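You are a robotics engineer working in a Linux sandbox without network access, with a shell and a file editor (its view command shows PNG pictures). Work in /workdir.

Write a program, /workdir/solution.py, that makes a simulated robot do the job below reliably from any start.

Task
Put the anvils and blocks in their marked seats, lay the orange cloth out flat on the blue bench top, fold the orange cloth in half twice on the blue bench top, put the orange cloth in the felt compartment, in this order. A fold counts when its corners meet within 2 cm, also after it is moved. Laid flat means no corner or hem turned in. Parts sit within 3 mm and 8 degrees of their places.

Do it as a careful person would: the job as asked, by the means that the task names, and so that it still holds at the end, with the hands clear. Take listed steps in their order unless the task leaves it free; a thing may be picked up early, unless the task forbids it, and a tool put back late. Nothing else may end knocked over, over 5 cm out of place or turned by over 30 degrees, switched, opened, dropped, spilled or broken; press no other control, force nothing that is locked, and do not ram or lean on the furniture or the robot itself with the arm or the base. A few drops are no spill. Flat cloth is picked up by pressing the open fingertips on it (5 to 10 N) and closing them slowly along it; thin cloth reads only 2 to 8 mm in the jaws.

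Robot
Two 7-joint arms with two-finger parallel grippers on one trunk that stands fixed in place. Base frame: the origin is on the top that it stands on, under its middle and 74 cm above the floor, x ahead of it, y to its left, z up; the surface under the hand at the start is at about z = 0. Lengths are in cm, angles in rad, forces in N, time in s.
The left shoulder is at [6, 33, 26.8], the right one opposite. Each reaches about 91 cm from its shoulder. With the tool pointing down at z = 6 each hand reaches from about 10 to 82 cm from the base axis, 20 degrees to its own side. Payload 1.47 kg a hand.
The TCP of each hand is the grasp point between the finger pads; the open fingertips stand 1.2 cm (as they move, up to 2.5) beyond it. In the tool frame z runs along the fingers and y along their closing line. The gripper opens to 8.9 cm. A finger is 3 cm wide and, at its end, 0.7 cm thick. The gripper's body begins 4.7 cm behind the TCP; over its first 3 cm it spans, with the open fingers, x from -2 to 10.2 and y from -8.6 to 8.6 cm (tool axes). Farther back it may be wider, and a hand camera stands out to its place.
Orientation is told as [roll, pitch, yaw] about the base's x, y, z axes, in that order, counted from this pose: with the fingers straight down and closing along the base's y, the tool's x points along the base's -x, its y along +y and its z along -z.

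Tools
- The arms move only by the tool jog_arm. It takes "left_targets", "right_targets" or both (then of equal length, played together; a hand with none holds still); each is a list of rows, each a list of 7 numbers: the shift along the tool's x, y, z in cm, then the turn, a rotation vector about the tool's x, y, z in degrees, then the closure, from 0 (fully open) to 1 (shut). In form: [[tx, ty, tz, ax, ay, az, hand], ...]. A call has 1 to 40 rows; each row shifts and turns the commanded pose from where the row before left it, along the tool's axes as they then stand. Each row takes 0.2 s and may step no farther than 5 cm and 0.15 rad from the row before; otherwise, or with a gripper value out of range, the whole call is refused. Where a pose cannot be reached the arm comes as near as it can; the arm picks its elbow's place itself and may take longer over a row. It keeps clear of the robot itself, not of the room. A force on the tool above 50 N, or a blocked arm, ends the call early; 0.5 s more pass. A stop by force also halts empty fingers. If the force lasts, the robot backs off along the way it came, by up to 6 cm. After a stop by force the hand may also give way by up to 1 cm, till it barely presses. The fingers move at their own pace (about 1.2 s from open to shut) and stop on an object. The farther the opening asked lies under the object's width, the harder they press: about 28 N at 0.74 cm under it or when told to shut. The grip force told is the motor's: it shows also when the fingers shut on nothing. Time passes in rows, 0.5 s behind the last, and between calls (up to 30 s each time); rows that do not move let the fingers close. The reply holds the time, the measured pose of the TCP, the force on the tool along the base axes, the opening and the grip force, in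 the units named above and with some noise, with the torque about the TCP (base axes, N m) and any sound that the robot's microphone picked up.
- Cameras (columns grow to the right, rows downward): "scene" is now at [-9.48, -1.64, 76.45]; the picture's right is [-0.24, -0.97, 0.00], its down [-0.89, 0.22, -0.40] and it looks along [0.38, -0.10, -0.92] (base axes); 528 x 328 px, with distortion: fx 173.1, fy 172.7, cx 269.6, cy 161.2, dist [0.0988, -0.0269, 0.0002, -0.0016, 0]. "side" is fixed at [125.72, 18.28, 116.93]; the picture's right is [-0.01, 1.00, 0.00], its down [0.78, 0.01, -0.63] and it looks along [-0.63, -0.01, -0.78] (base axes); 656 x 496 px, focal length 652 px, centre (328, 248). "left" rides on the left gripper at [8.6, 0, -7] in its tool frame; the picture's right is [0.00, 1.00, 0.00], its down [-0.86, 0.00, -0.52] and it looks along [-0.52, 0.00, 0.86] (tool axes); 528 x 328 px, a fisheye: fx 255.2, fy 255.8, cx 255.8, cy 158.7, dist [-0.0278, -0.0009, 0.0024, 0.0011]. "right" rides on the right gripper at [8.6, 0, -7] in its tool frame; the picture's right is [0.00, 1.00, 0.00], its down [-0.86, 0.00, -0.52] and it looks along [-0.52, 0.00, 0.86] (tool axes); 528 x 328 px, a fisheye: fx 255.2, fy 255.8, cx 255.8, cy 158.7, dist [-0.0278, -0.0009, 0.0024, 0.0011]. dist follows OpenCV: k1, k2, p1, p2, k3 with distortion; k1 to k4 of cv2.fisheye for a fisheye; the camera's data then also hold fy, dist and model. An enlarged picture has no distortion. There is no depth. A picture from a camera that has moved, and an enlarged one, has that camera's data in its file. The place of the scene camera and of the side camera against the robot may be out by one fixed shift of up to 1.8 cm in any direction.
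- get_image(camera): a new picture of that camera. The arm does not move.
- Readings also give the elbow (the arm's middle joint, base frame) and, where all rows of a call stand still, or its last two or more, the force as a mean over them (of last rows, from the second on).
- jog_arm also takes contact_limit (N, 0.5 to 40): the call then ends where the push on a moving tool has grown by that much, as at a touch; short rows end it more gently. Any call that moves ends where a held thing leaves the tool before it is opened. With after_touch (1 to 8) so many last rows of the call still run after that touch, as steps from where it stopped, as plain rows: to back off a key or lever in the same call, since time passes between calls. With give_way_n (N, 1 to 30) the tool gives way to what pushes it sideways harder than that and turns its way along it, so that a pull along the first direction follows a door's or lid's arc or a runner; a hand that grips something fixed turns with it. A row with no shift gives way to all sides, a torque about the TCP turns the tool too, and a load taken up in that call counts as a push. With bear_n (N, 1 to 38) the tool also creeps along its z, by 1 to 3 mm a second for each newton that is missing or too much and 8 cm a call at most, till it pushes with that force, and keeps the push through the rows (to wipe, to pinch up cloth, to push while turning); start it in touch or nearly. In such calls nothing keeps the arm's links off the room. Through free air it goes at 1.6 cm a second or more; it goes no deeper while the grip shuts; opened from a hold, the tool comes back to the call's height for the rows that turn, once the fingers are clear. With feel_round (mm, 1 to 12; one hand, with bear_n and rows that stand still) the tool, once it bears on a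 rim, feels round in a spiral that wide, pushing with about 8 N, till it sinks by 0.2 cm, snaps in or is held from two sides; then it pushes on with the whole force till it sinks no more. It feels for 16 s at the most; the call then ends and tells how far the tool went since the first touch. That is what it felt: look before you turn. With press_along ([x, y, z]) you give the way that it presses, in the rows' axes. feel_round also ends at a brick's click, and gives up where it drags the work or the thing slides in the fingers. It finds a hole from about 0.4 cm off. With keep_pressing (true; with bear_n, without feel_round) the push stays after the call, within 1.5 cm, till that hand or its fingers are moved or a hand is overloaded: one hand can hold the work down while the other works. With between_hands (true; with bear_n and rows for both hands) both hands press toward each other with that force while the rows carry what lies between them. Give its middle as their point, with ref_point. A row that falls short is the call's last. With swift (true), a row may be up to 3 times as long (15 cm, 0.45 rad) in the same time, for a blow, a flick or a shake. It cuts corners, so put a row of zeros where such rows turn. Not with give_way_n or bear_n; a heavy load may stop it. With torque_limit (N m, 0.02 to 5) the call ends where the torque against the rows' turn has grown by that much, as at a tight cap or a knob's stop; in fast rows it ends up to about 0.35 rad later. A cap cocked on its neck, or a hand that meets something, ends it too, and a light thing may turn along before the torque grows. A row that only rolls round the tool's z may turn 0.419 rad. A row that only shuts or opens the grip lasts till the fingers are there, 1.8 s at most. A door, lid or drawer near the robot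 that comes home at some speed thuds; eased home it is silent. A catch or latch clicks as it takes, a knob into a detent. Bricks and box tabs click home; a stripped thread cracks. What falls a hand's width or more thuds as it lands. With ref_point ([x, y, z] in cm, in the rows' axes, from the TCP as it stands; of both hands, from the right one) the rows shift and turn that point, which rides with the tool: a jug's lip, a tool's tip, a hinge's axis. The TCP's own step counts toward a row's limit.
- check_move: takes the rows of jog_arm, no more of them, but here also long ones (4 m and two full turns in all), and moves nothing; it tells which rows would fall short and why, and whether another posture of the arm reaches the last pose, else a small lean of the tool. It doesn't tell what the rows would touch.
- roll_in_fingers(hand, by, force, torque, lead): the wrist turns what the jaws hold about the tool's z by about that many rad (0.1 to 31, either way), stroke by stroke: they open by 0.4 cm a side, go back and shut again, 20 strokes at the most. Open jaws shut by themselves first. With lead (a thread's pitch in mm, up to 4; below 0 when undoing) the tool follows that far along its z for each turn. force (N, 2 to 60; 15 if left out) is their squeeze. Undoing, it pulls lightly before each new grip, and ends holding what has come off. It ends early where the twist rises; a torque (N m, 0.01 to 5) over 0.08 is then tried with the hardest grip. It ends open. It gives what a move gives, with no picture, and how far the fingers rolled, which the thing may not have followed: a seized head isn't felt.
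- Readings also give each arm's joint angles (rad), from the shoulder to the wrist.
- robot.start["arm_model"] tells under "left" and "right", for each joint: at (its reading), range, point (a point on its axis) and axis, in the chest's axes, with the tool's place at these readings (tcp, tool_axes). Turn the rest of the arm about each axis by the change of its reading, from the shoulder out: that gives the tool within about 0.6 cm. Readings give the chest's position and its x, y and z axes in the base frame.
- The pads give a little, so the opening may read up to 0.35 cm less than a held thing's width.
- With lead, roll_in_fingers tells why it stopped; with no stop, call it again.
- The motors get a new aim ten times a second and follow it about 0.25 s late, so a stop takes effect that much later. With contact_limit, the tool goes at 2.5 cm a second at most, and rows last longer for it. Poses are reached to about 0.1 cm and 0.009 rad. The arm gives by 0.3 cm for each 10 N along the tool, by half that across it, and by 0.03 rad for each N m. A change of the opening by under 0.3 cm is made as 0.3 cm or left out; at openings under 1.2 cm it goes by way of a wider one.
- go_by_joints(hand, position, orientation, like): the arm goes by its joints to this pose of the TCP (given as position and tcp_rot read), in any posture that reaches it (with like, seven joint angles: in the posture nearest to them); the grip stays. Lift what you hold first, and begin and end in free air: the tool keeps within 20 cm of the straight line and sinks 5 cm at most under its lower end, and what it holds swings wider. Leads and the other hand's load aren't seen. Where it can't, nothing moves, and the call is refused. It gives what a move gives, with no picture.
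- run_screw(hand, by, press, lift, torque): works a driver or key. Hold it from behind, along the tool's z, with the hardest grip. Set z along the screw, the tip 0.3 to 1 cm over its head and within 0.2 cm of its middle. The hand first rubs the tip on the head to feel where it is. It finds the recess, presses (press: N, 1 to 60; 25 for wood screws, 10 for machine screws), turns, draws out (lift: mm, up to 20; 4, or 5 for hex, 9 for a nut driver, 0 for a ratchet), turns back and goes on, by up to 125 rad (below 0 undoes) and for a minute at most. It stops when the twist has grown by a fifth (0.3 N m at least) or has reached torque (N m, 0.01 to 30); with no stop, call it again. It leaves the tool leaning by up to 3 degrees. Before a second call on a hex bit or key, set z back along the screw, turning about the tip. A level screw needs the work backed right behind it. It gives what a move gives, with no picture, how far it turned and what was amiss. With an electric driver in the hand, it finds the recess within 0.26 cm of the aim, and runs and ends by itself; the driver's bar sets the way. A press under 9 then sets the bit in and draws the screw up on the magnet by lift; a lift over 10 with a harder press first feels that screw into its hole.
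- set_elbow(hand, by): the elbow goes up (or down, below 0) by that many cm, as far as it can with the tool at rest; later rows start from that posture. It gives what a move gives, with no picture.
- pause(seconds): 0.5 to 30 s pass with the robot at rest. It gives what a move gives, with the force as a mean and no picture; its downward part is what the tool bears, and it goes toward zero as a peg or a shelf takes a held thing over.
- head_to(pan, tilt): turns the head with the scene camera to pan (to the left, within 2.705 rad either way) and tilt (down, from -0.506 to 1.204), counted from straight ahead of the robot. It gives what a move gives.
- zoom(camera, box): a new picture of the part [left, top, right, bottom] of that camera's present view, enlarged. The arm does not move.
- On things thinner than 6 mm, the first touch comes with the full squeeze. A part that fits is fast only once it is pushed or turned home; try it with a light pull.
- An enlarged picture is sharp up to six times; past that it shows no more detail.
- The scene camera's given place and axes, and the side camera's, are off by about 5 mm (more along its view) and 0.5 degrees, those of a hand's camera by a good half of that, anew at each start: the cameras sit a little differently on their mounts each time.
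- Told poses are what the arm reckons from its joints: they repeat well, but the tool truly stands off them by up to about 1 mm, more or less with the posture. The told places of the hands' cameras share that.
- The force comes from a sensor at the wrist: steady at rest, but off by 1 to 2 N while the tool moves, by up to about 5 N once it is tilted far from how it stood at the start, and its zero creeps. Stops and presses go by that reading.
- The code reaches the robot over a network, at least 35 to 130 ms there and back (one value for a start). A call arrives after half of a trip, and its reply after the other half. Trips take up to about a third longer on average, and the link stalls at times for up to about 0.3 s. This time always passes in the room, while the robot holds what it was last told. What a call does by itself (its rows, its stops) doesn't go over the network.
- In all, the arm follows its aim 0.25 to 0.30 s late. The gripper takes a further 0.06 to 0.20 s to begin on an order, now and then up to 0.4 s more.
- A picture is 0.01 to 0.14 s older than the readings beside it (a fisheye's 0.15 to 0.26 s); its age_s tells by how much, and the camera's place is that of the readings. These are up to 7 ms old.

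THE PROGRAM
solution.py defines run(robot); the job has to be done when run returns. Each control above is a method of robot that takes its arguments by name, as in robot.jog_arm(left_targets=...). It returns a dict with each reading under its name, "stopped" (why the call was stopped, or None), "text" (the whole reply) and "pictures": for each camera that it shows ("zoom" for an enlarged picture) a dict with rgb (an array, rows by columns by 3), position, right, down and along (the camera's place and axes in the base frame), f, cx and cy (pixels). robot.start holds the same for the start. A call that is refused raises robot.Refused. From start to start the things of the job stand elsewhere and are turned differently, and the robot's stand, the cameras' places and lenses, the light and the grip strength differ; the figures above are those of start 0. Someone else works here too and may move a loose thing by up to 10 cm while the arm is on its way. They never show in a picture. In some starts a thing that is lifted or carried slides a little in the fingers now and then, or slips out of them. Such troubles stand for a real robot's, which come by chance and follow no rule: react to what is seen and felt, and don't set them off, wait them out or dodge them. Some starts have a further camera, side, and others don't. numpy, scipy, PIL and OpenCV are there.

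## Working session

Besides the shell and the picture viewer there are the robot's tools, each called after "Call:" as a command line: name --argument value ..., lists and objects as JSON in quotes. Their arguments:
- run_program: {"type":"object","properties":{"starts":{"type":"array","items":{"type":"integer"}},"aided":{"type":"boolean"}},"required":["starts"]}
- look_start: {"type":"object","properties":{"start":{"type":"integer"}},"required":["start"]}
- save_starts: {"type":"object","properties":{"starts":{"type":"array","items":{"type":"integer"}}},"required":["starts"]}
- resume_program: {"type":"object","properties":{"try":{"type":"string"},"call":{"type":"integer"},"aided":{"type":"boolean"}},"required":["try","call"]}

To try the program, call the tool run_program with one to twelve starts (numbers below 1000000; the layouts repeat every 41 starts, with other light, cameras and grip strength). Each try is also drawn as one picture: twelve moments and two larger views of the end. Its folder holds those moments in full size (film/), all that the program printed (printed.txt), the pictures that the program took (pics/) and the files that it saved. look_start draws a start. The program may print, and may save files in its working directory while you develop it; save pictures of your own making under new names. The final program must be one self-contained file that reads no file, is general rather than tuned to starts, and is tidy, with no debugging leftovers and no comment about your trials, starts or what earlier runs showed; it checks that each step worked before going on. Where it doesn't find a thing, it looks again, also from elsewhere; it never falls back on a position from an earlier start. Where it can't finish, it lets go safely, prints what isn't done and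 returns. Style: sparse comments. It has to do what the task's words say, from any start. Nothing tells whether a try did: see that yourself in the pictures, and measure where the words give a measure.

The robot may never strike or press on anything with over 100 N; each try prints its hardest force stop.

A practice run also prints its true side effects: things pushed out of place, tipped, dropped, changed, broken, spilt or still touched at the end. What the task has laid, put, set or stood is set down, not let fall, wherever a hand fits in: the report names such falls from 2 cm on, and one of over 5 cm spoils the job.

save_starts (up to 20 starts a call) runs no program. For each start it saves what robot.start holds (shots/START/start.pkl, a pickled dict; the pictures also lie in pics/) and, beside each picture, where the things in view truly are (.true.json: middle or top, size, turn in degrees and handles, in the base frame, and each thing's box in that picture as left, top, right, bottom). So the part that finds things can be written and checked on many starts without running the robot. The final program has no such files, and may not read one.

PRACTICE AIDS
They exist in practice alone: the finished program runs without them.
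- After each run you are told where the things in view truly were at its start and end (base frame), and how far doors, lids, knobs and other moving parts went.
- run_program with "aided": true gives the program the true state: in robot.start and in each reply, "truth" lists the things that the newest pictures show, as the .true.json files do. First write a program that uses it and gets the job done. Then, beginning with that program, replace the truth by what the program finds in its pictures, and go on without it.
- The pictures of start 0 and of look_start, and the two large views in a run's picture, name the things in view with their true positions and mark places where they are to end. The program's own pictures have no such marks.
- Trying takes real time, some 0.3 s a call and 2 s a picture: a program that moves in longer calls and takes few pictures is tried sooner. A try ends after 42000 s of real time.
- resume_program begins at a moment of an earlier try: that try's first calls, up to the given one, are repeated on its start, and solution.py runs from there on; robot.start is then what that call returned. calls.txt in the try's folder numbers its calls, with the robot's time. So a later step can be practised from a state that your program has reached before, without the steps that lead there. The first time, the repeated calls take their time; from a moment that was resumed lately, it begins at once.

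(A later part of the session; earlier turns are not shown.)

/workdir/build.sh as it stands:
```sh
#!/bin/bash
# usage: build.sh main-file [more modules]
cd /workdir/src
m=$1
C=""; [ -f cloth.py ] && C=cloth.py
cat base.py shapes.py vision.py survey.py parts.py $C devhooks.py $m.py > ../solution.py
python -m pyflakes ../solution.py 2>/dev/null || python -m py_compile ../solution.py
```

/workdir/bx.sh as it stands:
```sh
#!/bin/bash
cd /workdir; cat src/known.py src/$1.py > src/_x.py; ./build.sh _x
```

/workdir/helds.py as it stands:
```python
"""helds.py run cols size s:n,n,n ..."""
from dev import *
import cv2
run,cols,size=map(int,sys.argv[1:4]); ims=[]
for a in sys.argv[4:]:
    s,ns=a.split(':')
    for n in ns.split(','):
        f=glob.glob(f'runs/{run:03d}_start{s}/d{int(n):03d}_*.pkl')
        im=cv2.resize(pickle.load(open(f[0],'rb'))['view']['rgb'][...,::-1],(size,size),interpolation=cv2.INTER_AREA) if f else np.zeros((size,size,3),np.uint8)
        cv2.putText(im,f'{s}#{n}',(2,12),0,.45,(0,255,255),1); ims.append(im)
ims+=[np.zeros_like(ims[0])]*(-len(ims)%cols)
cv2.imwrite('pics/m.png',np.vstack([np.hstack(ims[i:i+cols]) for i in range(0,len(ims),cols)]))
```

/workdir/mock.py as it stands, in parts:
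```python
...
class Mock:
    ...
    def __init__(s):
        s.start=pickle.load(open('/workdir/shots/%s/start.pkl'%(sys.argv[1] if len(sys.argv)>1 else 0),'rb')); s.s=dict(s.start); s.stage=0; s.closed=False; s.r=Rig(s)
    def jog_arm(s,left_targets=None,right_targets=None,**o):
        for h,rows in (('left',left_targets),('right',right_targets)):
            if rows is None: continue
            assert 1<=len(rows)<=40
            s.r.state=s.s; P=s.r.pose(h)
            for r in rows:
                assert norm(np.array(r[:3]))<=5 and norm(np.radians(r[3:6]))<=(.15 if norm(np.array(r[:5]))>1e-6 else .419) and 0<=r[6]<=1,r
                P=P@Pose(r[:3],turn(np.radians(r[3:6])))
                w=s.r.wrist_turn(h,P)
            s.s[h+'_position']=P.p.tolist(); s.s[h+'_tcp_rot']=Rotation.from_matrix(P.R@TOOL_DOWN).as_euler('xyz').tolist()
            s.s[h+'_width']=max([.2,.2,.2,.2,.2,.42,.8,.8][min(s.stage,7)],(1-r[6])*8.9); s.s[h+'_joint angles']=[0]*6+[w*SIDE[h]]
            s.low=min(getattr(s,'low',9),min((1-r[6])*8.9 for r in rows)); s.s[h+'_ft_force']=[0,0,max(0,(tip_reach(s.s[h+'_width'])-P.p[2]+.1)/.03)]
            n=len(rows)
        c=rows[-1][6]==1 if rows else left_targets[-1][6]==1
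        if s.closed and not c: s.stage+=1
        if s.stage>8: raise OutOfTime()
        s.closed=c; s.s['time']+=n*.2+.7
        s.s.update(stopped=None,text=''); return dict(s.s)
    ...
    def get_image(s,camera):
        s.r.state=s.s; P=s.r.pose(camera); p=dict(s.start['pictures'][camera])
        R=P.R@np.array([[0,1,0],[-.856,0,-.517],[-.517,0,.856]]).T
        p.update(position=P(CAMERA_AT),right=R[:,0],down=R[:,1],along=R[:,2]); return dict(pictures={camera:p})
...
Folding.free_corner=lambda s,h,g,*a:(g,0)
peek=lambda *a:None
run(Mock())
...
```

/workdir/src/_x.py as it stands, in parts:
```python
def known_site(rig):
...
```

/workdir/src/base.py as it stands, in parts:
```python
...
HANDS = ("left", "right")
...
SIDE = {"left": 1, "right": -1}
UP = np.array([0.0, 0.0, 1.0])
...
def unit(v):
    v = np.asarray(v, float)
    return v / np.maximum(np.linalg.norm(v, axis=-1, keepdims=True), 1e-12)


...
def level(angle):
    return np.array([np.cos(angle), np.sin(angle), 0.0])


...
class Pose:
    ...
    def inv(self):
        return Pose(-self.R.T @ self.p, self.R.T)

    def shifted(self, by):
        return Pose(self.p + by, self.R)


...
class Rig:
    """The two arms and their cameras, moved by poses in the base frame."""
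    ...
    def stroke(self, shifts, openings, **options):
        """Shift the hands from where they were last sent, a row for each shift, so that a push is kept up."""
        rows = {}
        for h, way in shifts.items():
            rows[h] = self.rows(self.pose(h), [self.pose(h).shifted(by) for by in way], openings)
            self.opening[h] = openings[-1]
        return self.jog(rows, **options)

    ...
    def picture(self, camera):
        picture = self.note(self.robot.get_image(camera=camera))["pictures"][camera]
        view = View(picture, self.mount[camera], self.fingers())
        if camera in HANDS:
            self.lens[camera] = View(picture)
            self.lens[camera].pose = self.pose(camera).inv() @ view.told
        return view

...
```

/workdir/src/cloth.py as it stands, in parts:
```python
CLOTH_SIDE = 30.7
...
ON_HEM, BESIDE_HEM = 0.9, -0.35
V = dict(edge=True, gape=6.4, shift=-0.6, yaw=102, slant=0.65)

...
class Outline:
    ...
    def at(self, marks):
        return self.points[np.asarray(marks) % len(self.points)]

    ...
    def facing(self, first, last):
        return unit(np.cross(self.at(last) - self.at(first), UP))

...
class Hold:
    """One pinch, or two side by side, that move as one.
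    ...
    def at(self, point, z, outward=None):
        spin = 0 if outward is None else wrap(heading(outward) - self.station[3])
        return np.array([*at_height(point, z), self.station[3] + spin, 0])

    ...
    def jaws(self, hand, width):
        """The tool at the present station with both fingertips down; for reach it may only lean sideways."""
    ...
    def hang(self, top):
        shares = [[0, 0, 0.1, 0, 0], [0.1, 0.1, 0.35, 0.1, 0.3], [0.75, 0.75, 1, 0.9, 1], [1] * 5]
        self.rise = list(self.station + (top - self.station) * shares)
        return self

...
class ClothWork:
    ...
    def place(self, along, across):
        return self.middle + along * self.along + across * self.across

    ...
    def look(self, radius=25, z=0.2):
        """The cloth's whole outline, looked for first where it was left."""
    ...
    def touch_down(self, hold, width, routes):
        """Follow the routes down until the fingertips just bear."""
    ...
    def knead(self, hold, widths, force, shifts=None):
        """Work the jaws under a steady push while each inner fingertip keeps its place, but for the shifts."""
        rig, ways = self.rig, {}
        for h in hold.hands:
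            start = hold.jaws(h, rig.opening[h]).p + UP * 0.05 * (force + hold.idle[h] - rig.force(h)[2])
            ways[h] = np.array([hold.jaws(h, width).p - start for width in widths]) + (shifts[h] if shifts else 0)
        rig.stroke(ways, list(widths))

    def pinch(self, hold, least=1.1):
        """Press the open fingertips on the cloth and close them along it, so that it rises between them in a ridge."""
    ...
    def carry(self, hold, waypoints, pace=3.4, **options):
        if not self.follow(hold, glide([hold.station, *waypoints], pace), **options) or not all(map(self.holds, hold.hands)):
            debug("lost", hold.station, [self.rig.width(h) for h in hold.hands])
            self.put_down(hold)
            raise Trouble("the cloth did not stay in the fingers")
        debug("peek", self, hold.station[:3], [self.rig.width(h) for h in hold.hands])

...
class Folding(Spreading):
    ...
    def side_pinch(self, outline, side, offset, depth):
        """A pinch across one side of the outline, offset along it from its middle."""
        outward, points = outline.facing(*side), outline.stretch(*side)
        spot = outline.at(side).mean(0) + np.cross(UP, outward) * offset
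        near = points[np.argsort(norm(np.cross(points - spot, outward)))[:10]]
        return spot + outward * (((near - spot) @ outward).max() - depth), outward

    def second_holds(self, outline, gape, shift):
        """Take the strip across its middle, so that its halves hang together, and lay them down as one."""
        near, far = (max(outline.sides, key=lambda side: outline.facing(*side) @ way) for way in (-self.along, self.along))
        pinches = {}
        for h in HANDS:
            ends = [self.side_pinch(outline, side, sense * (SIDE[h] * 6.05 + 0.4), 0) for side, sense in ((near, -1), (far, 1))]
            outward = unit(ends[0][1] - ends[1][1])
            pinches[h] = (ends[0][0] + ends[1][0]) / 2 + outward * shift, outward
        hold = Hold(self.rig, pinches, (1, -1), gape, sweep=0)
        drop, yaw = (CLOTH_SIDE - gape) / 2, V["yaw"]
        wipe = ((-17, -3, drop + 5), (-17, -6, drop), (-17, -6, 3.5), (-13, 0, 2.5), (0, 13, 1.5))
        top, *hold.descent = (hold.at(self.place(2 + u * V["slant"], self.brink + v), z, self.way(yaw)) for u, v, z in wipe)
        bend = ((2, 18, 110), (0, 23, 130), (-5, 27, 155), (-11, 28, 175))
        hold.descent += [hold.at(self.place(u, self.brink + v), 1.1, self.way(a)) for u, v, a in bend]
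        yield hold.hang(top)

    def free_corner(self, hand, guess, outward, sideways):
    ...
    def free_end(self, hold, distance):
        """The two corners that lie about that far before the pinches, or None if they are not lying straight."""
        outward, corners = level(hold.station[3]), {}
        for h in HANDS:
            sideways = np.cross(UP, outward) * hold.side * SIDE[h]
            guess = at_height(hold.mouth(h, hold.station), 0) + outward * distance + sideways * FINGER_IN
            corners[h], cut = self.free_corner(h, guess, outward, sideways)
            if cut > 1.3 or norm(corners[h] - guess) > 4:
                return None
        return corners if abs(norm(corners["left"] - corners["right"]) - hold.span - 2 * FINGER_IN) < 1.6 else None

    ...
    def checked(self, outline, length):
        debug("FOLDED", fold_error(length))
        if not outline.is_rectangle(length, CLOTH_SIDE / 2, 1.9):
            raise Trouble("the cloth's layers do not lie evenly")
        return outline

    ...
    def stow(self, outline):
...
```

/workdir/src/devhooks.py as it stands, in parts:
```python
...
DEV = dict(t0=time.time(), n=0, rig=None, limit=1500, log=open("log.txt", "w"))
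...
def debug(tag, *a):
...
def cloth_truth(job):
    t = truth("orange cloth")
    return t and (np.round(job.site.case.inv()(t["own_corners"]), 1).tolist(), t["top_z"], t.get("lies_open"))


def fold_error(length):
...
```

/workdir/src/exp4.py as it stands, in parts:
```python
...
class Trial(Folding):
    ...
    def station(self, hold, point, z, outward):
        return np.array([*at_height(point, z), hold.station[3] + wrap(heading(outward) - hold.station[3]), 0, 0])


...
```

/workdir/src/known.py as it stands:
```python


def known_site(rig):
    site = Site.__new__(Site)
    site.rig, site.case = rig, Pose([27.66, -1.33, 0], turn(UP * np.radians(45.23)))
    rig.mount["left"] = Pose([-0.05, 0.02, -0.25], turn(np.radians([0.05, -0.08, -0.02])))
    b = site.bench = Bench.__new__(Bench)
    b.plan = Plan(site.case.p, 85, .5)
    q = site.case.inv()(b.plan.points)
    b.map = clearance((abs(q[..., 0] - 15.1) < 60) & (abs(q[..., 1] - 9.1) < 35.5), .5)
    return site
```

Call:
resume_program --try "014_start7" --call 62 --aided true

```text
start 7: the program ran to its end; ended at 194 s after 17 calls; force stops 0; side effects: none; picture: runs/021_start7/film.png
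truly, at the start (base frame, cm): flat anvil middle [51.6, -9.6, 1.8], turned 12.0 degrees; vee anvil middle [39.2, -20.1, 3.4], turned -50.0 degrees; steel hardness block middle [33.4, -21.4, 2.1], turned 45.0 degrees; brass hardness block middle [44.7, -12.7, 2.1], turned -130.0 degrees; orange cloth middle [65.9, 21.5, 2.2], its own corners [[58.5, 21.8, 0.7], [69.7, 29.6, 2.3], [66.0, 25.4, 5.8], [64.1, 7.4, 0.1]], 26% lying open; blue bench top top [31.8, 15.6, 0.0], turned 45.0 degrees; felt compartment top [25.6, 0.5, 1.8], turned 45.0 degrees; anvil case middle [27.6, -1.5, 2.7], turned 45.0 degrees; anvil case work board middle [30.0, -3.9, 1.7], turned 45.0 degrees
truly, at the end (base frame, cm): flat anvil middle [51.6, -9.6, 1.8], turned 12.0 degrees; vee anvil middle [39.2, -20.1, 3.4], turned -50.0 degrees; steel hardness block middle [33.4, -21.4, 2.1], turned 45.0 degrees; brass hardness block middle [44.7, -12.7, 2.1], turned -130.0 degrees; orange cloth middle [47.4, 17.6, 0.4], its own corners [[56.9, 17.0, 0.4], [57.4, 13.9, 0.1], [58.8, 14.4, 0.1], [57.0, 16.7, 0.2]], 28% lying open; blue bench top top [31.8, 15.6, 0.0], turned 45.0 degrees; felt compartment top [25.6, 0.5, 1.8], turned 45.0 degrees; anvil case middle [27.6, -1.5, 2.7], turned 45.0 degrees; anvil case work board middle [30.0, -3.9, 1.7], turned 45.0 degrees
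```

```bash
cd /workdir; grep -v 'jog:\|brink\|cwd\|look: #1 ' runs/021_start7/log.txt | cut -c1-230; python helds.py 21 4 400 7:2,3,4,5,6,7,8,9
```

```text
[154 32] variant: {'edge': True, 'gape': 6.4, 'shift': -0.6, 'yaw': 102, 'slant': 0.65} 20:32:32
[158 47] ACT: f2
[165 76] down: {'left': (([-0.4, -0.5,  5.3]), ([0.02, 0.01, 0.01])), 'right': (([-0.6, -0.2,  4.2]), ([ 0.01,  0.02, -0.  ]))} [np.float64(-0.1), np.float64(0.4)]
[171 179] closed: [(1.15, np.float64(9.3)), (0.27, np.float64(6.8))]
[172 200] pinched: [1.11, 0.27] [0.0, 0.2]
[172 203] hand: #2 [32.71  2.19  1.2 ] ([[44.4, -6.1, 0.2], [21.7, -8.0, 0.2], [20.6, -8.8, 0.1], [44.7, -6.6, 0.1]], 4.2, 0.42)
[178 316] peek: #3 [0.92, 0.27] ([[17.0, -36.8, -8.3], [14.6, -32.1, -8.8], [12.9, -34.4, -8.7], [16.0, -34.2, -9.1]], 6.0, 0.1)
[181 372] peek: #4 [0.97, 0.27] ([[28.8, -27.0, 0.4], [26.0, -25.6, 0.1], [25.8, -27.3, 0.0], [28.6, -27.3, 0.2]], 4.1, 0.24)
[185 450] peek: #5 [0.27, 0.27] ([[33.0, -8.0, 0.4], [31.5, -10.5, 0.1], [33.0, -11.0, 0.1], [33.4, -8.2, 0.2]], 3.7, 0.25)
[194 502] look: #6 262.08 [[14.6, 15.3, 18.2, 13.7], [0.3, 1.2, 1.4, 0.1], [1.9, 2.2, 1.7, 1.7]] ([[33.6, -7.8, 0.4], [31.8, -10.4, 0.1], [33.1, -11.0, 0.1], [33.5, -8.1, 0.2]], 2.6, 0.28)
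[194 502] FOLDED: ('ERR', 3.23)
[194 502] CRASH: Traceback (most recent call last): |   File "solution.py", line 2000, in run |     outline = job.second_fold(job.look(20, 0.3)) |   File "solution.py", line 1839, in second_fold |     return self.checked(self.look
```

View /workdir/pics/m.png

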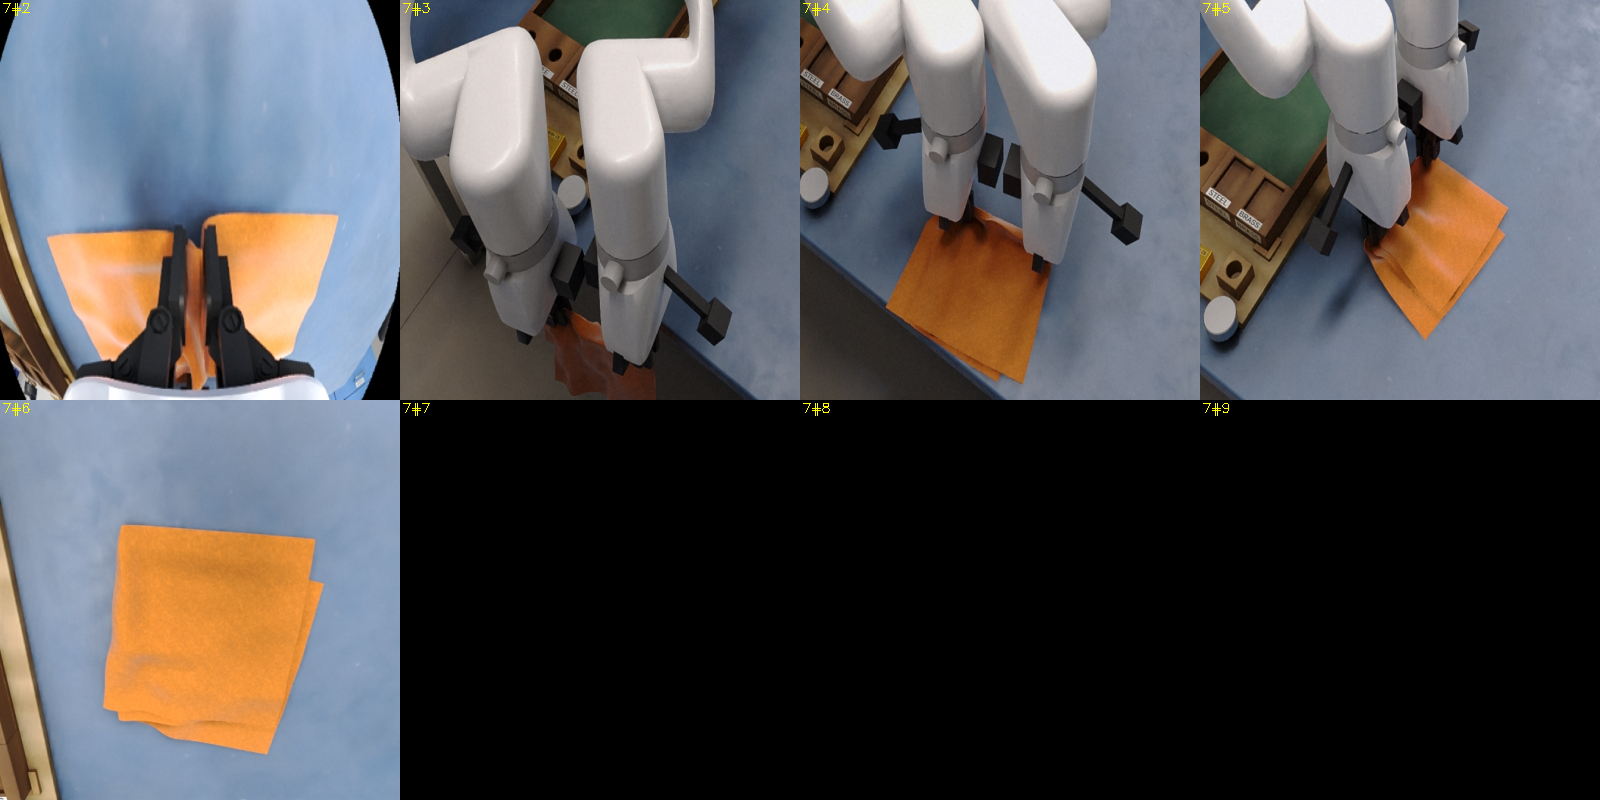

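```bash
cd /workdir
python - <<'E'
s=open('src/cloth.py').read()
s=s.replace("V = dict(edge=True, gape=6.4, shift=-0.6, yaw=102, slant=0.65)","V = dict(edge=True, gape=6.4, shift=0, off=0.5, yaw=110, slant=1.0)")
old=s[s.index("        pinches = {}\n        for h in HANDS:\n            ends"):s.index("        drop, yaw = (CLOTH")]
new='''        ends = [self.side_pinch(outline, side, sense * V["off"], 0) for side, sense in ((near, 1), (far, -1))]
        outward = unit(ends[0][1] - ends[1][1])
        hold = Hold(self.rig, {"left": ((ends[0][0] + ends[1][0]) / 2 + outward * shift, outward)}, [1], gape, sweep=0)
'''
s=s.replace(old,new).replace('self.place(2 + u * V["slant"]','self.place(7 + u * V["slant"]').replace("((2, 18, 110), (0, 23, 130), (-5, 27, 155), (-11, 28, 175))","((8, 18, 115), (5, 24, 135), (-2, 28, 160), (-11, 29, 180))")
s=s.replace("wipe = ((-17, -3, drop + 5), (-17, -6, drop), (-17, -6, 3.5), (-13, 0, 2.5), (0, 13, 1.5))","wipe = ((-15, -3, drop + 6), (-17, -7, drop), (-17, -7, 2), (-13, 0, 1.5), (0, 13, 1.5))")
s=s.replace("        yield hold.hang(top)\n","        hold.rise = [hold.at(hold.station[:3], drop + 6), top]\n        yield hold\n")
open('src/cloth.py','w').write(s)
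E
./build.sh run_cloth; python mock.py 7 | tail -3 | cut -c1-200; ./bx.sh exp7; printf 'dict()\n' > queue.txt
```

```text
[207 3] STOWED: [7.04 7.9  1.8 ] None
[207 3] ACT: DONE
```

Call:
resume_program --try "014_start7" --call 62 --aided true

```text
start 7: the program ran to its end; ended at 201 s after 17 calls; force stops 0; side effects: none; picture: runs/022_start7/film.png
truly, at the start (base frame, cm): flat anvil middle [51.6, -9.6, 1.8], turned 12.0 degrees; vee anvil middle [39.2, -20.1, 3.4], turned -50.0 degrees; steel hardness block middle [33.4, -21.4, 2.1], turned 45.0 degrees; brass hardness block middle [44.7, -12.7, 2.1], turned -130.0 degrees; orange cloth middle [65.9, 21.5, 2.2], its own corners [[58.5, 21.8, 0.7], [69.7, 29.6, 2.3], [66.0, 25.4, 5.8], [64.1, 7.4, 0.1]], 26% lying open; blue bench top top [31.8, 15.6, 0.0], turned 45.0 degrees; felt compartment top [25.6, 0.5, 1.8], turned 45.0 degrees; anvil case middle [27.6, -1.5, 2.7], turned 45.0 degrees; anvil case work board middle [30.0, -3.9, 1.7], turned 45.0 degrees
truly, at the end (base frame, cm): flat anvil middle [51.6, -9.6, 1.8], turned 12.0 degrees; vee anvil middle [39.2, -20.1, 3.4], turned -50.0 degrees; steel hardness block middle [33.4, -21.4, 2.1], turned 45.0 degrees; brass hardness block middle [44.7, -12.7, 2.1], turned -130.0 degrees; orange cloth middle [44.7, 18.4, 0.6], its own corners [[54.3, 18.6, 0.4], [54.7, 16.0, 0.1], [56.2, 17.9, 0.1], [55.1, 19.2, 0.2]], 25% lying open; blue bench top top [31.8, 15.6, 0.0], turned 45.0 degrees; felt compartment top [25.6, 0.5, 1.8], turned 45.0 degrees; anvil case middle [27.6, -1.5, 2.7], turned 45.0 degrees; anvil case work board middle [30.0, -3.9, 1.7], turned 45.0 degrees
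```

```bash
cd /workdir; grep -v 'jog:\|brink\|cwd\|look: #1 ' runs/022_start7/log.txt | cut -c1-230; python helds.py 22 4 400 7:2,3,4,5,6,7,8,9
```

```text
[154 35] variant: {'edge': True, 'gape': 6.4, 'shift': 0, 'off': 0.5, 'yaw': 110, 'slant': 1.0} 20:43:10
[158 51] ACT: f2
[166 75] down: {'left': (([-0.2,  0.4,  5.4]), ([-0.05, -0.08,  0.  ]))} [np.float64(-0.1)]
[176 187] closed: [(0.63, np.float64(8.9))]
[178 201] pinched: [0.61] [0.0]
[178 204] hand: #2 [32.15  1.28  1.2 ] ([[44.5, -5.3, 0.2], [20.4, -6.5, 0.2], [19.7, -7.2, 0.1], [44.8, -5.9, 0.1]], 5.2, 0.4)
[184 283] peek: #3 [0.57] ([[18.6, -39.5, -10.3], [15.3, -33.7, -9.6], [18.1, -36.2, -11.9], [17.4, -37.8, -10.9]], 4.0, 0.1)
[187 323] peek: #4 [0.57] ([[35.6, -27.3, 0.5], [33.1, -25.1, 0.1], [33.8, -27.4, 0.1], [35.5, -27.4, 0.2]], 4.1, 0.23)
[191 391] peek: #5 [0.61] ([[34.5, -5.4, 0.5], [31.8, -7.2, 0.1], [34.2, -7.1, 0.1], [34.7, -5.5, 0.2]], 4.4, 0.24)
[200 460] look: #6 238.02 [[14.2, 15.7, 15.6, 13.8], [0.6, 0.6, 0.5, 0.8], [2.2, 1.7, 1.8, 1.9]] ([[32.9, -4.9, 0.4], [31.3, -7.0, 0.1], [33.8, -6.7, 0.1], [33.9, -5.0, 0.2]], 3.4, 0.25)
[200 460] FOLDED: ('ERR', 3.23)
```

View /workdir/pics/m.png

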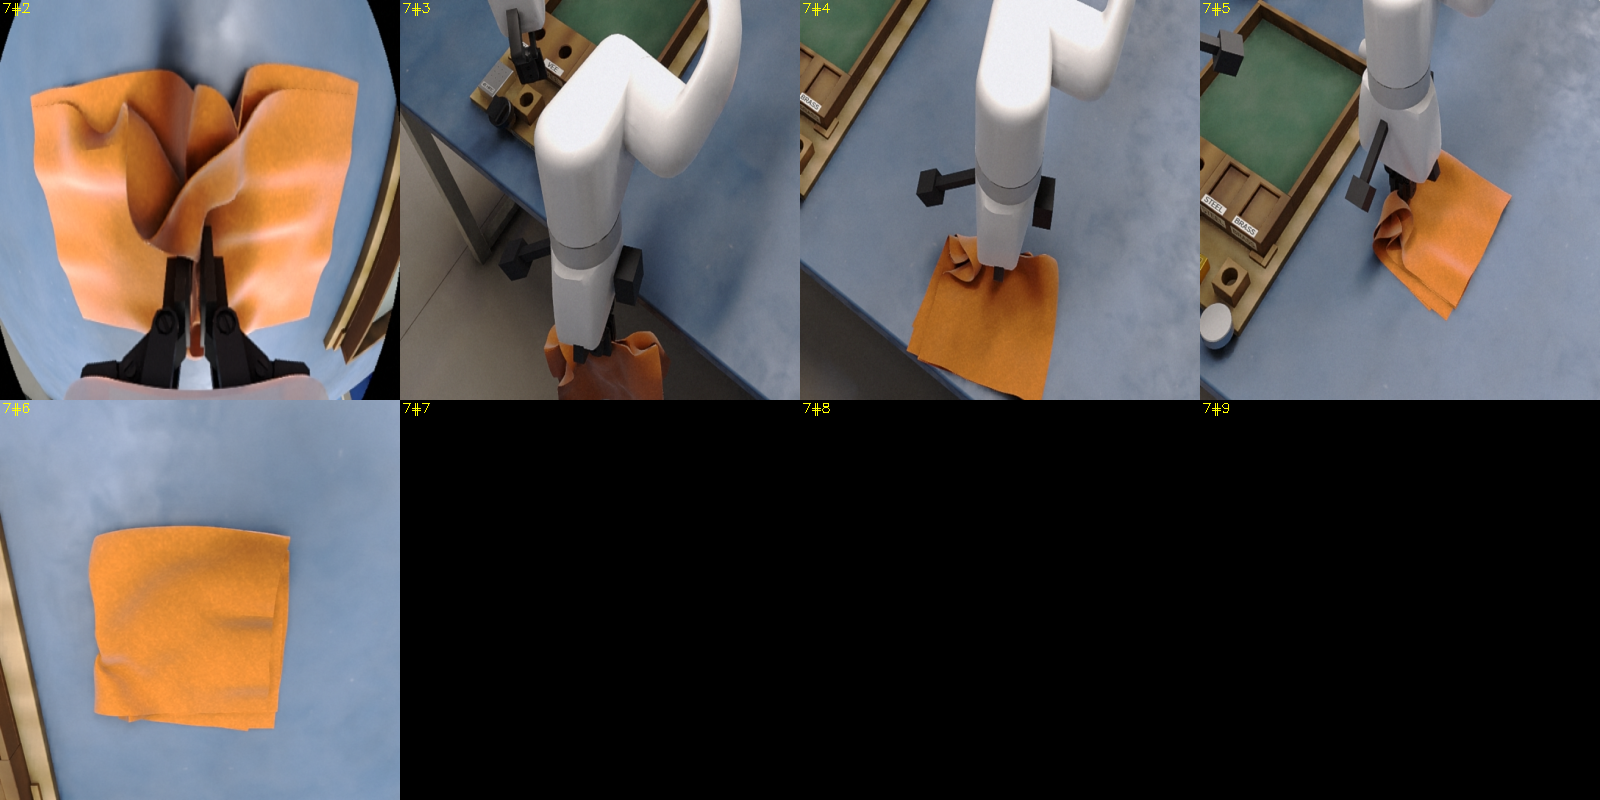

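```bash
cd /workdir
cat > src/exp8.py <<'E'


class Trial(Folding):
    def second_fold(self, outline):
        rig, gape = self.rig, V["g"]
        near = max(outline.sides, key=lambda side: outline.facing(*side) @ -self.along)
        hold = Hold(rig, {h: self.side_pinch(outline, near, -(SIDE[h] * 6.05 + 0.3), gape + ON_HEM) for h in HANDS}, (1, -1), gape)
        outward, start = level(hold.station[3]), hold.station[:3].copy()
        self.pinch(hold)
        debug("hand", dict(keep=1, view=rig.picture("right")), self.site.case.inv()(hold.station[:3]), cloth_truth(self))
        half = CLOTH_SIDE / 2 - hold.depth
        spine = self.place(-15, 2)
        self.carry(hold, [hold.at(start + outward * 3, 5, outward), hold.at(spine + outward * 3.5, half - 0.5, outward), hold.at(spine, half - 0.3, outward)], 2.2, rest=2)
        corners = self.free_end(hold, -CLOTH_SIDE / 2 - 1)
        hem, outward = sum(corners.values()) / 2, unit(np.cross(corners["left"] - corners["right"], UP)) * hold.side
        self.carry(hold, [hold.at(hem + outward * (hold.depth + by), z, outward) for by, z in ((4, half - 1.2), (0.8, 4), (-0.3, 1.3))], 1.8, rest=2)
        self.free_end(hold, -hold.depth)
        way = [-outward * a + UP * z for a, z in ((0.01, 0), (0.3, 0), (0.8, 0), (1.0, 0.5), (1.0, 2), (0.5, 4.5), (-2, 5.5))]
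        rig.stroke(dict.fromkeys(hold.hands, way), [3.0] * len(way))
        debug("hand", dict(keep=1, view=rig.picture("right")), cloth_truth(self))
        hold.station = hold.at(hold.station[:3] + outward * 3.2, 0.3)
        hold.sweep = -1
        for _ in range(2):
            self.touch_down(hold, 0, {h: [hold.jaws(h, 0).shifted(UP * z) for z in (5, 4.5, 4, 3, 1.6, 0.8, 0.3, 0)] for h in HANDS})
            self.knead(hold, np.r_[0, np.linspace(1.2, 5, 6), 5], 5)
            debug("hand", dict(keep=1, view=rig.picture("right")), cloth_truth(self))
            self.knead(hold, np.r_[np.linspace(5.6, 8.9, 6), [8.9] * 5], 5, dict.fromkeys(HANDS, np.outer([0] * 8 + [0.6, 2, 4], UP)))
            debug("hand", dict(keep=1, view=rig.picture("right")), cloth_truth(self))
            if fold_error(15)[1] < 2:
                break
        self.trail, self.last_seen = -outward, hem + outward * 7.5
        return self.checked(self.look(14, 0.5), CLOTH_SIDE / 2)


def run(robot):
    rig = DEV["rig"] = Rig(robot)
    DEV["limit"] = 1300
    robot.start["pictures"]["side"] = robot.get_image(camera="side")["pictures"]["side"]
    try:
        V.update(g=5.9)
        job = Trial(known_site(rig))
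        job.last_seen = job.site.case([32, 2, 0])
        outline = job.second_fold(job.look(20, 0.3))
        if fold_error(15)[1] < 2.5:
            job.stow(outline)
    except (Exception, OutOfTime):
        debug("CRASH", traceback.format_exc()[-900:])
E
./bx.sh exp8; sed 's/s.stage=0;/s.stage=5;/; s/^peek=lambda \*a:None/peek=lambda *a:None\nfold_error=lambda *a:(0,3)\n_gi=Mock.get_image\nMock.get_image=lambda s,camera:dict(pictures=dict(side=0)) if camera=="side" else _gi(s,camera)/; s/if s.closed and not c: s.stage+=1/if s.closed and not c: s.stage=6/' mock.py > mock5.py; python mock5.py 7 | cut -c1-600
```

```text
[0 0] brink: -26.63982 [33.11  0.07  0.  ]
[10 0] look: #1 466.49 [[14.9, 30.4, 14.9, 30.6], [0.1, 0.2, 0.1, 0.2], [1.7, 1.7, 1.7, 1.7]] None
[20 0] closed: [(0.42, np.float64(12.02275134597396)), (0.42, np.float64(12.022751345974033))]
[21 0] pinched: [0.42, 0.42] [0.0, 0.0]
[21 0] hand: #2 [23.34  2.21  1.2 ] None
[30 0] hand: #5 None
[36 0] hand: #6 None
[39 0] hand: #7 None
[45 0] hand: #8 None
[48 0] hand: #9 None
[53 1] look: #10 221.38 [[14.8, 14.7, 14.7, 14.7], [0.2, 0.1, 0.1, 0.1], [1.7, 1.7, 1.7, 1.6]] None
[53 1] FOLDED: (0, 3)
```

```bash
cd /workdir; sed -i 's/corners\[h\], cut = self.free_corner(h, guess, outward, sideways)/corners[h], cut = self.free_corner(h, guess, outward * np.sign(distance), sideways)/' src/cloth.py; ./bx.sh exp8; grep -c "np.sign(distance)" solution.py
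```

```text
1
```

Call:
resume_program --try "014_start7" --call 62 --aided true

```text
start 7: the program ran to its end; ended at 174 s after 11 calls; force stops 0; side effects: anvil cloth is still touched; picture: runs/023_start7/film.png
truly, at the start (base frame, cm): flat anvil middle [51.6, -9.6, 1.8], turned 12.0 degrees; vee anvil middle [39.2, -20.1, 3.4], turned -50.0 degrees; steel hardness block middle [33.4, -21.4, 2.1], turned 45.0 degrees; brass hardness block middle [44.7, -12.7, 2.1], turned -130.0 degrees; orange cloth middle [65.9, 21.5, 2.2], its own corners [[58.5, 21.8, 0.7], [69.7, 29.6, 2.3], [66.0, 25.4, 5.8], [64.1, 7.4, 0.1]], 26% lying open; blue bench top top [31.8, 15.6, 0.0], turned 45.0 degrees; felt compartment top [25.6, 0.5, 1.8], turned 45.0 degrees; anvil case middle [27.6, -1.5, 2.7], turned 45.0 degrees; anvil case work board middle [30.0, -3.9, 1.7], turned 45.0 degrees
truly, at the end (base frame, cm): flat anvil middle [51.6, -9.6, 1.8], turned 12.0 degrees; vee anvil middle [39.2, -20.1, 3.4], turned -50.0 degrees; steel hardness block middle [33.4, -21.4, 2.1], turned 45.0 degrees; brass hardness block middle [44.7, -12.7, 2.1], turned -130.0 degrees; orange cloth middle [43.4, 18.4, 2.7], its own corners [[57.7, 22.9, 0.2], [43.5, 7.0, 6.7], [39.4, 10.9, 0.1], [58.2, 22.8, 0.1]], 38% lying open; blue bench top top [31.8, 15.6, 0.0], turned 45.0 degrees; felt compartment top [25.6, 0.5, 1.8], turned 45.0 degrees; anvil case middle [27.6, -1.5, 2.7], turned 45.0 degrees; anvil case work board middle [30.0, -3.9, 1.7], turned 45.0 degrees
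```

```bash
cd /workdir; grep -v 'jog:\|brink\|cwd\|look: #1 ' runs/023_start7/log.txt | cut -c1-230; python helds.py 23 5 330 7:2,3,6,9,10,11,12,13,14,15
```

```text
[165 68] down: {'left': (([-0.2,  0.9,  6.1]), ([0.07, 0.06, 0.01])), 'right': (([-0.4, -0.7,  5.9]), ([-0.07, -0.  , -0.  ]))} [np.float64(0.0), np.float64(0.3)]
[168 120] closed: [(0.57, np.float64(10.4)), (1.2, np.float64(7.9))]
[170 141] pinched: [0.27, 1.2] [0.0, 0.0]
[170 143] hand: #2 [23.16  1.77  1.2 ] ([[47.7, -5.1, 0.2], [21.7, -5.8, 0.3], [19.8, -6.0, 0.1], [48.0, -5.7, 0.1]], 3.6, 0.45)
[174 177] peek: #3 [0.27, 1.2] ([[38.4, -4.3, 0.2], [17.1, -5.4, 6.7], [17.0, 0.3, 0.1], [38.6, -4.7, 0.1]], 10.3, 0.38)
[174 180] corner: #4 left [38.78 11.36  0.  ] 4.68 0.69 0.36 ([[38.4, -4.3, 0.2], [17.1, -5.4, 6.7], [17.0, 0.3, 0.1], [38.6, -4.7, 0.1]], 10.3, 0.38)
[174 180] CRASH: Traceback (most recent call last): |   File "solution.py", line 2022, in run |     outline = job.second_fold(job.look(20, 0.3)) |   File "solution.py", line 1994, in second_fold |     hem, outward = sum(corners.va
```

View /workdir/pics/m.png

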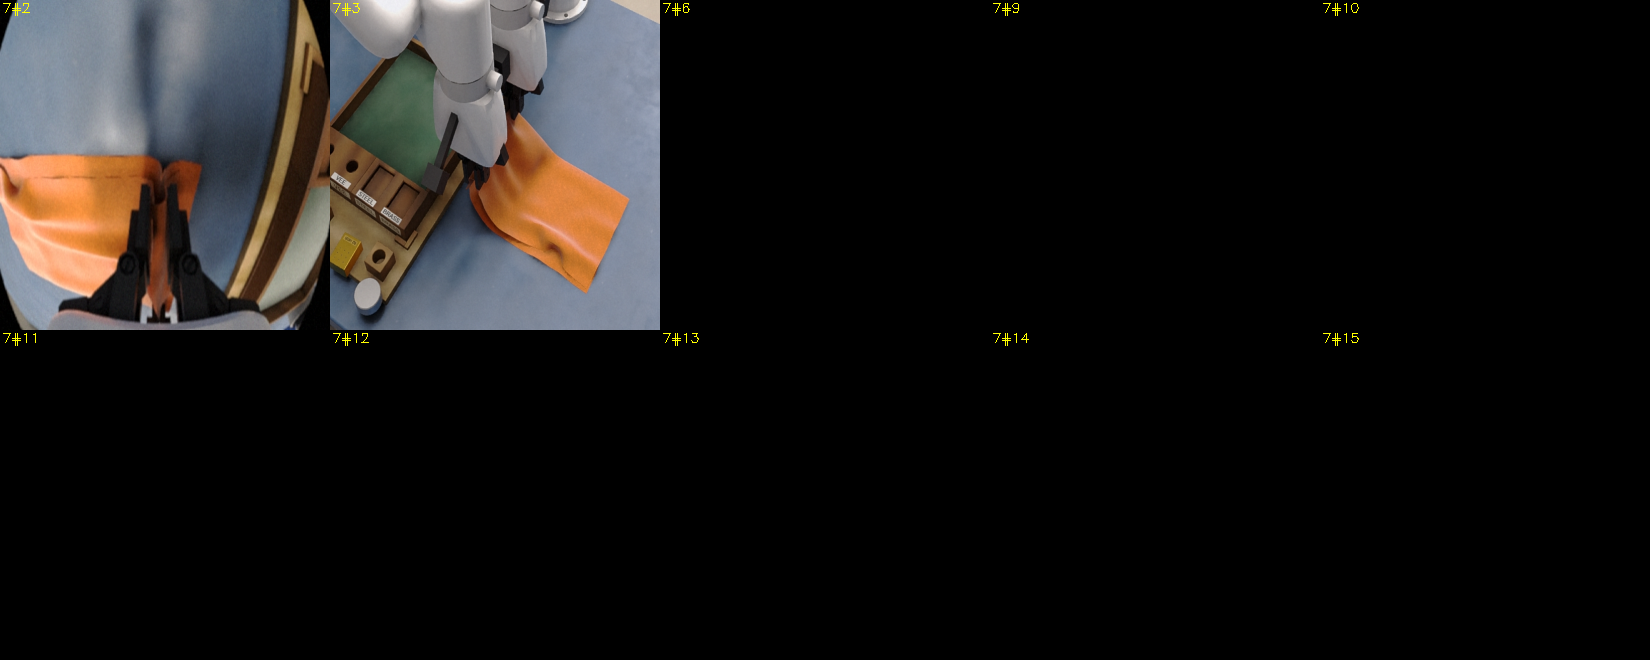

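```bash
cd /workdir; for r in 011 012 013 014; do echo $r; grep -v 'jog:\|brink\|corner:' runs/${r}_start7/log.txt | awk '/FOLDED/{f=1} f' | cut -c1-200 | head -12; done; echo 015; grep -v 'jog:\|brink' runs/015_start7/log.txt | cut -c1-200 | grep -v "down:" | head -40
```

```text
011
[147 1140] FOLDED: ('ERR', 7.29)
[147 1142] peek: #6 ([[46.4, 7.4, 1.0], [15.6, 6.8, 0.5], [15.3, 12.6, 0.1], [45.9, 14.6, 0.1]], 1.7, 0.5)
[155 1175] pressed: {'left': ([ 0.8, -0.1,  1.4]), 'right': ([0.3, 0.2, 1.3])} {'left': np.float64(-0.1), 'right': np.float64(0.2)}
[159 1246] pinched: {'left': 0.21, 'right': 0.23}
[159 1251] hand: #7 left ([[46.3, 6.5, 0.9], [16.3, 4.5, 3.2], [19.0, 11.6, 1.2], [45.6, 13.8, 0.1]], 4.0, 0.46)
[159 1257] hand: #8 right ([[46.3, 6.5, 0.9], [16.3, 4.4, 3.2], [19.0, 11.6, 1.2], [45.6, 13.8, 0.1]], 4.0, 0.46)
[162 1314] peek: #9 {'left': 0.21, 'right': 0.23} ([[37.1, 4.7, 0.4], [13.3, 4.0, 13.9], [14.1, 11.0, 11.1], [36.6, 12.7, 0.1]], 14.4, 0.38)
[162 1317] far: #10 ([[37.1, 4.7, 0.4], [13.3, 4.0, 13.9], [14.1, 11.0, 11.1], [36.6, 12.7, 0.1]], 14.4, 0.38)
[162 1317] moved: -9.58
[167 1390] peek: #11 {'left': 0.21, 'right': 0.23} ([[39.2, 6.2, 0.6], [33.4, 4.3, 3.5], [33.0, 12.0, 1.1], [36.9, 13.8, 0.1]], 3.8, 0.26)
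[167 1393] hand: #12 left ([[39.2, 6.2, 0.6], [33.4, 4.3, 3.5], [33.0, 12.0, 1.1], [36.9, 13.8, 0.1]], 3.8, 0.26)
[174 1463] look: #13 246.99 [15.19 16.14 15.77 15.28] 0.57 ([[39.2, 5.9, 0.4], [38.8, 6.1, 1.5], [35.7, 12.7, 1.3], [36.9, 13.8, 0.1]], 2.5, 0.26)
012
[157 321] FOLDED: ('ERR', 1.93)
[157 322] peek: #11 ([[42.3, 0.4, 0.2], [13.4, -11.1, 0.4], [13.8, -12.9, 0.1], [42.9, -1.5, 0.1]], 3.2, 0.47)
[170 372] pressed: {'left': ([-11.8,   5.8,  32. ]), 'right': ([-0.4,  0. , 11. ])} {'left': np.float64(-0.1), 'right': np.float64(0.3)}
[174 427] pinched: {'left': 0.36, 'right': 0.17}
[174 430] hand: #12 right ([[42.4, 0.2, 0.3], [16.7, -11.8, 2.1], [15.6, -12.0, 0.1], [42.9, -1.0, 0.1]], 4.0, 0.43)
[178 497] peek: #13 {'left': 0.36, 'right': 0.17} ([[32.6, -2.1, 0.3], [12.3, -13.4, 12.8], [9.6, -7.3, 4.6], [33.0, -3.4, 0.1]], 14.0, 0.35)
[181 550] peek: #14 {'left': 0.36, 'right': 0.17} ([[32.8, -2.5, 0.4], [28.2, -6.2, 3.8], [21.7, -4.8, 0.8], [33.1, -3.5, 0.1]], 4.9, 0.24)
[183 596] peek: #17 {'left': 0.36, 'right': 0.17} ([[33.0, -2.0, 0.5], [29.5, -3.9, 1.8], [23.5, -1.5, 3.4], [33.2, -2.9, 0.1]], 3.4, 0.24)
[191 661] unbent: time: 190.7 | left_position: [42.35, 27.91, 10.02] | left_tcp_rot: [0.0, -0.001, -0.457] | left_ft_force: [0.6, -0.2, -0.3] | left_wrist_torque: [0.01, 0.1, -0.01] | left_width: 8.88
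[205 705] look: #18 225.45 [13.98 16.2  14.22 15.21] 0.48 ([[34.6, -1.6, 0.2], [30.4, -3.4, 1.4], [25.1, -2.6, 0.5], [34.6, -2.3, 0.1]], 2.4, 0.24)
[205 705] FOLDED: ('ERR', 9.53)
[205 707] peek: #19 ([[34.6, -1.6, 0.2], [30.4, -3.4, 1.4], [25.1, -2.6, 0.5], [34.6, -2.3, 0.1]], 2.4, 0.24)
013
[158 444] FOLDED: ('ERR', 1.11)
[158 446] peek: #9 ([[48.1, -5.3, 0.2], [17.1, -5.3, 0.2], [16.4, -6.2, 0.1], [47.5, -6.1, 0.1]], 1.3, 0.5)
[165 487] pressed: {'left': ([ 1.3, -0.3,  1.6]), 'right': ([ 0.8, -0.9,  2.8])} {'left': np.float64(-0.1), 'right': np.float64(0.2)}
[168 544] pinched: {'left': 0.17, 'right': 0.0}
[168 548] hand: #10 right ([[50.2, -5.4, 0.2], [18.9, -5.2, 0.2], [18.6, -6.0, 0.1], [49.5, -6.1, 0.1]], 2.1, 0.49)
[176 674] CRASH: Traceback (most recent call last): |   File "solution.py", line 1957, in run |     job.carry(hold, [hold.station + (top - hold.station) * ease([s, s, 0.1 + 1.1 * s, s, s, s]) for s in
014
[158 320] FOLDED: ('ERR', 1.27)
[158 320] ACT: f2
[165 356] down: {'left': (([ 0.4, -0.3,  1.4]), ([0.01, 0.01, 0.01])), 'right': (([-0.3, -0.5,  5. ]), ([-0.01, -0.02, -0.01]))} [np.float64(0.0), np.float64(0.4)]
[168 411] pinched: [0.53, 0.17] [0.03, 0.03]
[171 464] TROUBLE: the fingers did not catch the cloth
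[176 483] look: #10 482.17 [[14.5, 31.0, 15.3, 29.7], [1.1, 0.7, 0.4, 0.4], [2.4, 1.8, 1.7, 1.7]] ([[47.5, -5.2, 0.2], [17.3, -5.9, 0.3], [16.4, -6.2, 0.1], [47.7, -5.7, 0.1]], 1.9, 0.5)
[176 483] FOLDED: ('ERR', 0.92)
[183 526] down: {'left': (([-0.1,  0. ,  2.7]), ([-0.02,  0.07, -0.01])), 'right': (([-0.5, -0.5,  4.3]), ([-0.07,  0.02, -0.  ]))} [np.float64(-0.2), np.float64(0.2)]
[185 576] pinched: [0.23, 0.8] [0.02, 0.02]
[192 673] peek: #11 [0.23, 0.17] ([[24.6, -2.5, 0.1], [34.6, -14.4, 13.7], [34.9, -13.2, 6.5], [27.9, 9.5, 0.4]], 13.7, 0.35)
[192 677] ACT: re
[199 792] peek: #13 [0.23, 0.17] ([[25.3, -2.7, 0.2], [34.8, -14.3, 14.2], [34.9, -13.6, 6.7], [30.6, 6.7, 0.1]], 14.2, 0.36)
015
[159 319] TRIAL: {'right': (17.8, -3.9, -1, 6, 10, 0), 'left': (46.6, -3.6, 1, 4, 20, 0)}
[160 335] pressed: {'right': (6.01, np.float64(6.4), ([-0.08,  0.06])), 'left': (4.03, np.float64(10.6), ([-0.18, -0.07]))}
[164 372] closed: {'right': (1.15, np.float64(7.6), ([-0.06,  0.01])), 'left': (0.23, np.float64(10.0), ([-0.04, -0.04]))}
[165 385] lifted: {'right': (1.11, np.float64(0.0), ([-0.  ,  0.03])), 'left': (0.23, np.float64(-0.2), ([-0.06, -0.01]))}
[165 390] hand: #1 right ([[42.6, -6.0, 2.3], [22.7, -5.8, 0.9], [19.5, -6.4, 0.1], [47.2, -6.9, 0.1]], 4.1, 0.47)
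[165 394] hand: #2 left ([[42.6, -6.0, 2.3], [22.7, -5.8, 0.9], [19.5, -6.4, 0.1], [47.2, -6.9, 0.1]], 4.1, 0.47)
[174 444] TRIAL: {'left': (41, -3.5, 1, 6, 20, 0)}
[175 451] pressed: {'left': (6.09, np.float64(11.2), ([-0.18, -0.07]))}
[178 483] closed: {'left': (0.32, np.float64(11.6), ([ 0.  , -0.17]))}
[180 499] lifted: {'left': (0.27, np.float64(0.0), ([-0.01, -0.09]))}
[180 502] hand: #3 left ([[38.6, -7.7, 0.1], [18.5, -6.8, 0.2], [17.1, -7.3, 0.1], [42.6, -8.1, 0.1]], 5.0, 0.45)
[186 558] TRIAL: {'left': (33, -3.5, 1, 8.5, 6, 0)}
[187 568] pressed: {'left': (8.57, np.float64(4.1), ([-0.09, -0.06]))}
[191 611] closed: {'left': (0.36, np.float64(5.2), ([ 0.01, -0.06]))}
[192 628] lifted: {'left': (0.36, np.float64(-0.7), ([-0.03, -0.06]))}
[192 631] hand: #4 left ([[38.1, -9.4, 0.2], [19.6, -7.7, 0.3], [18.0, -8.3, 0.1], [39.7, -10.3, 0.1]], 5.5, 0.41)
[202 710] look: #5 457.18 [[15.2, 26.9, 15.2, 31.5], [0.2, 1.9, 0.2, 1.9], [1.7, 1.7, 1.7, 1.7]] ([[44.5, -6.8, 0.2], [19.5, -7.3, 0.2], [18.8, -8.0, 0.1], [46.2, -7.5, 0.1]], 2.8, 0.48)
```

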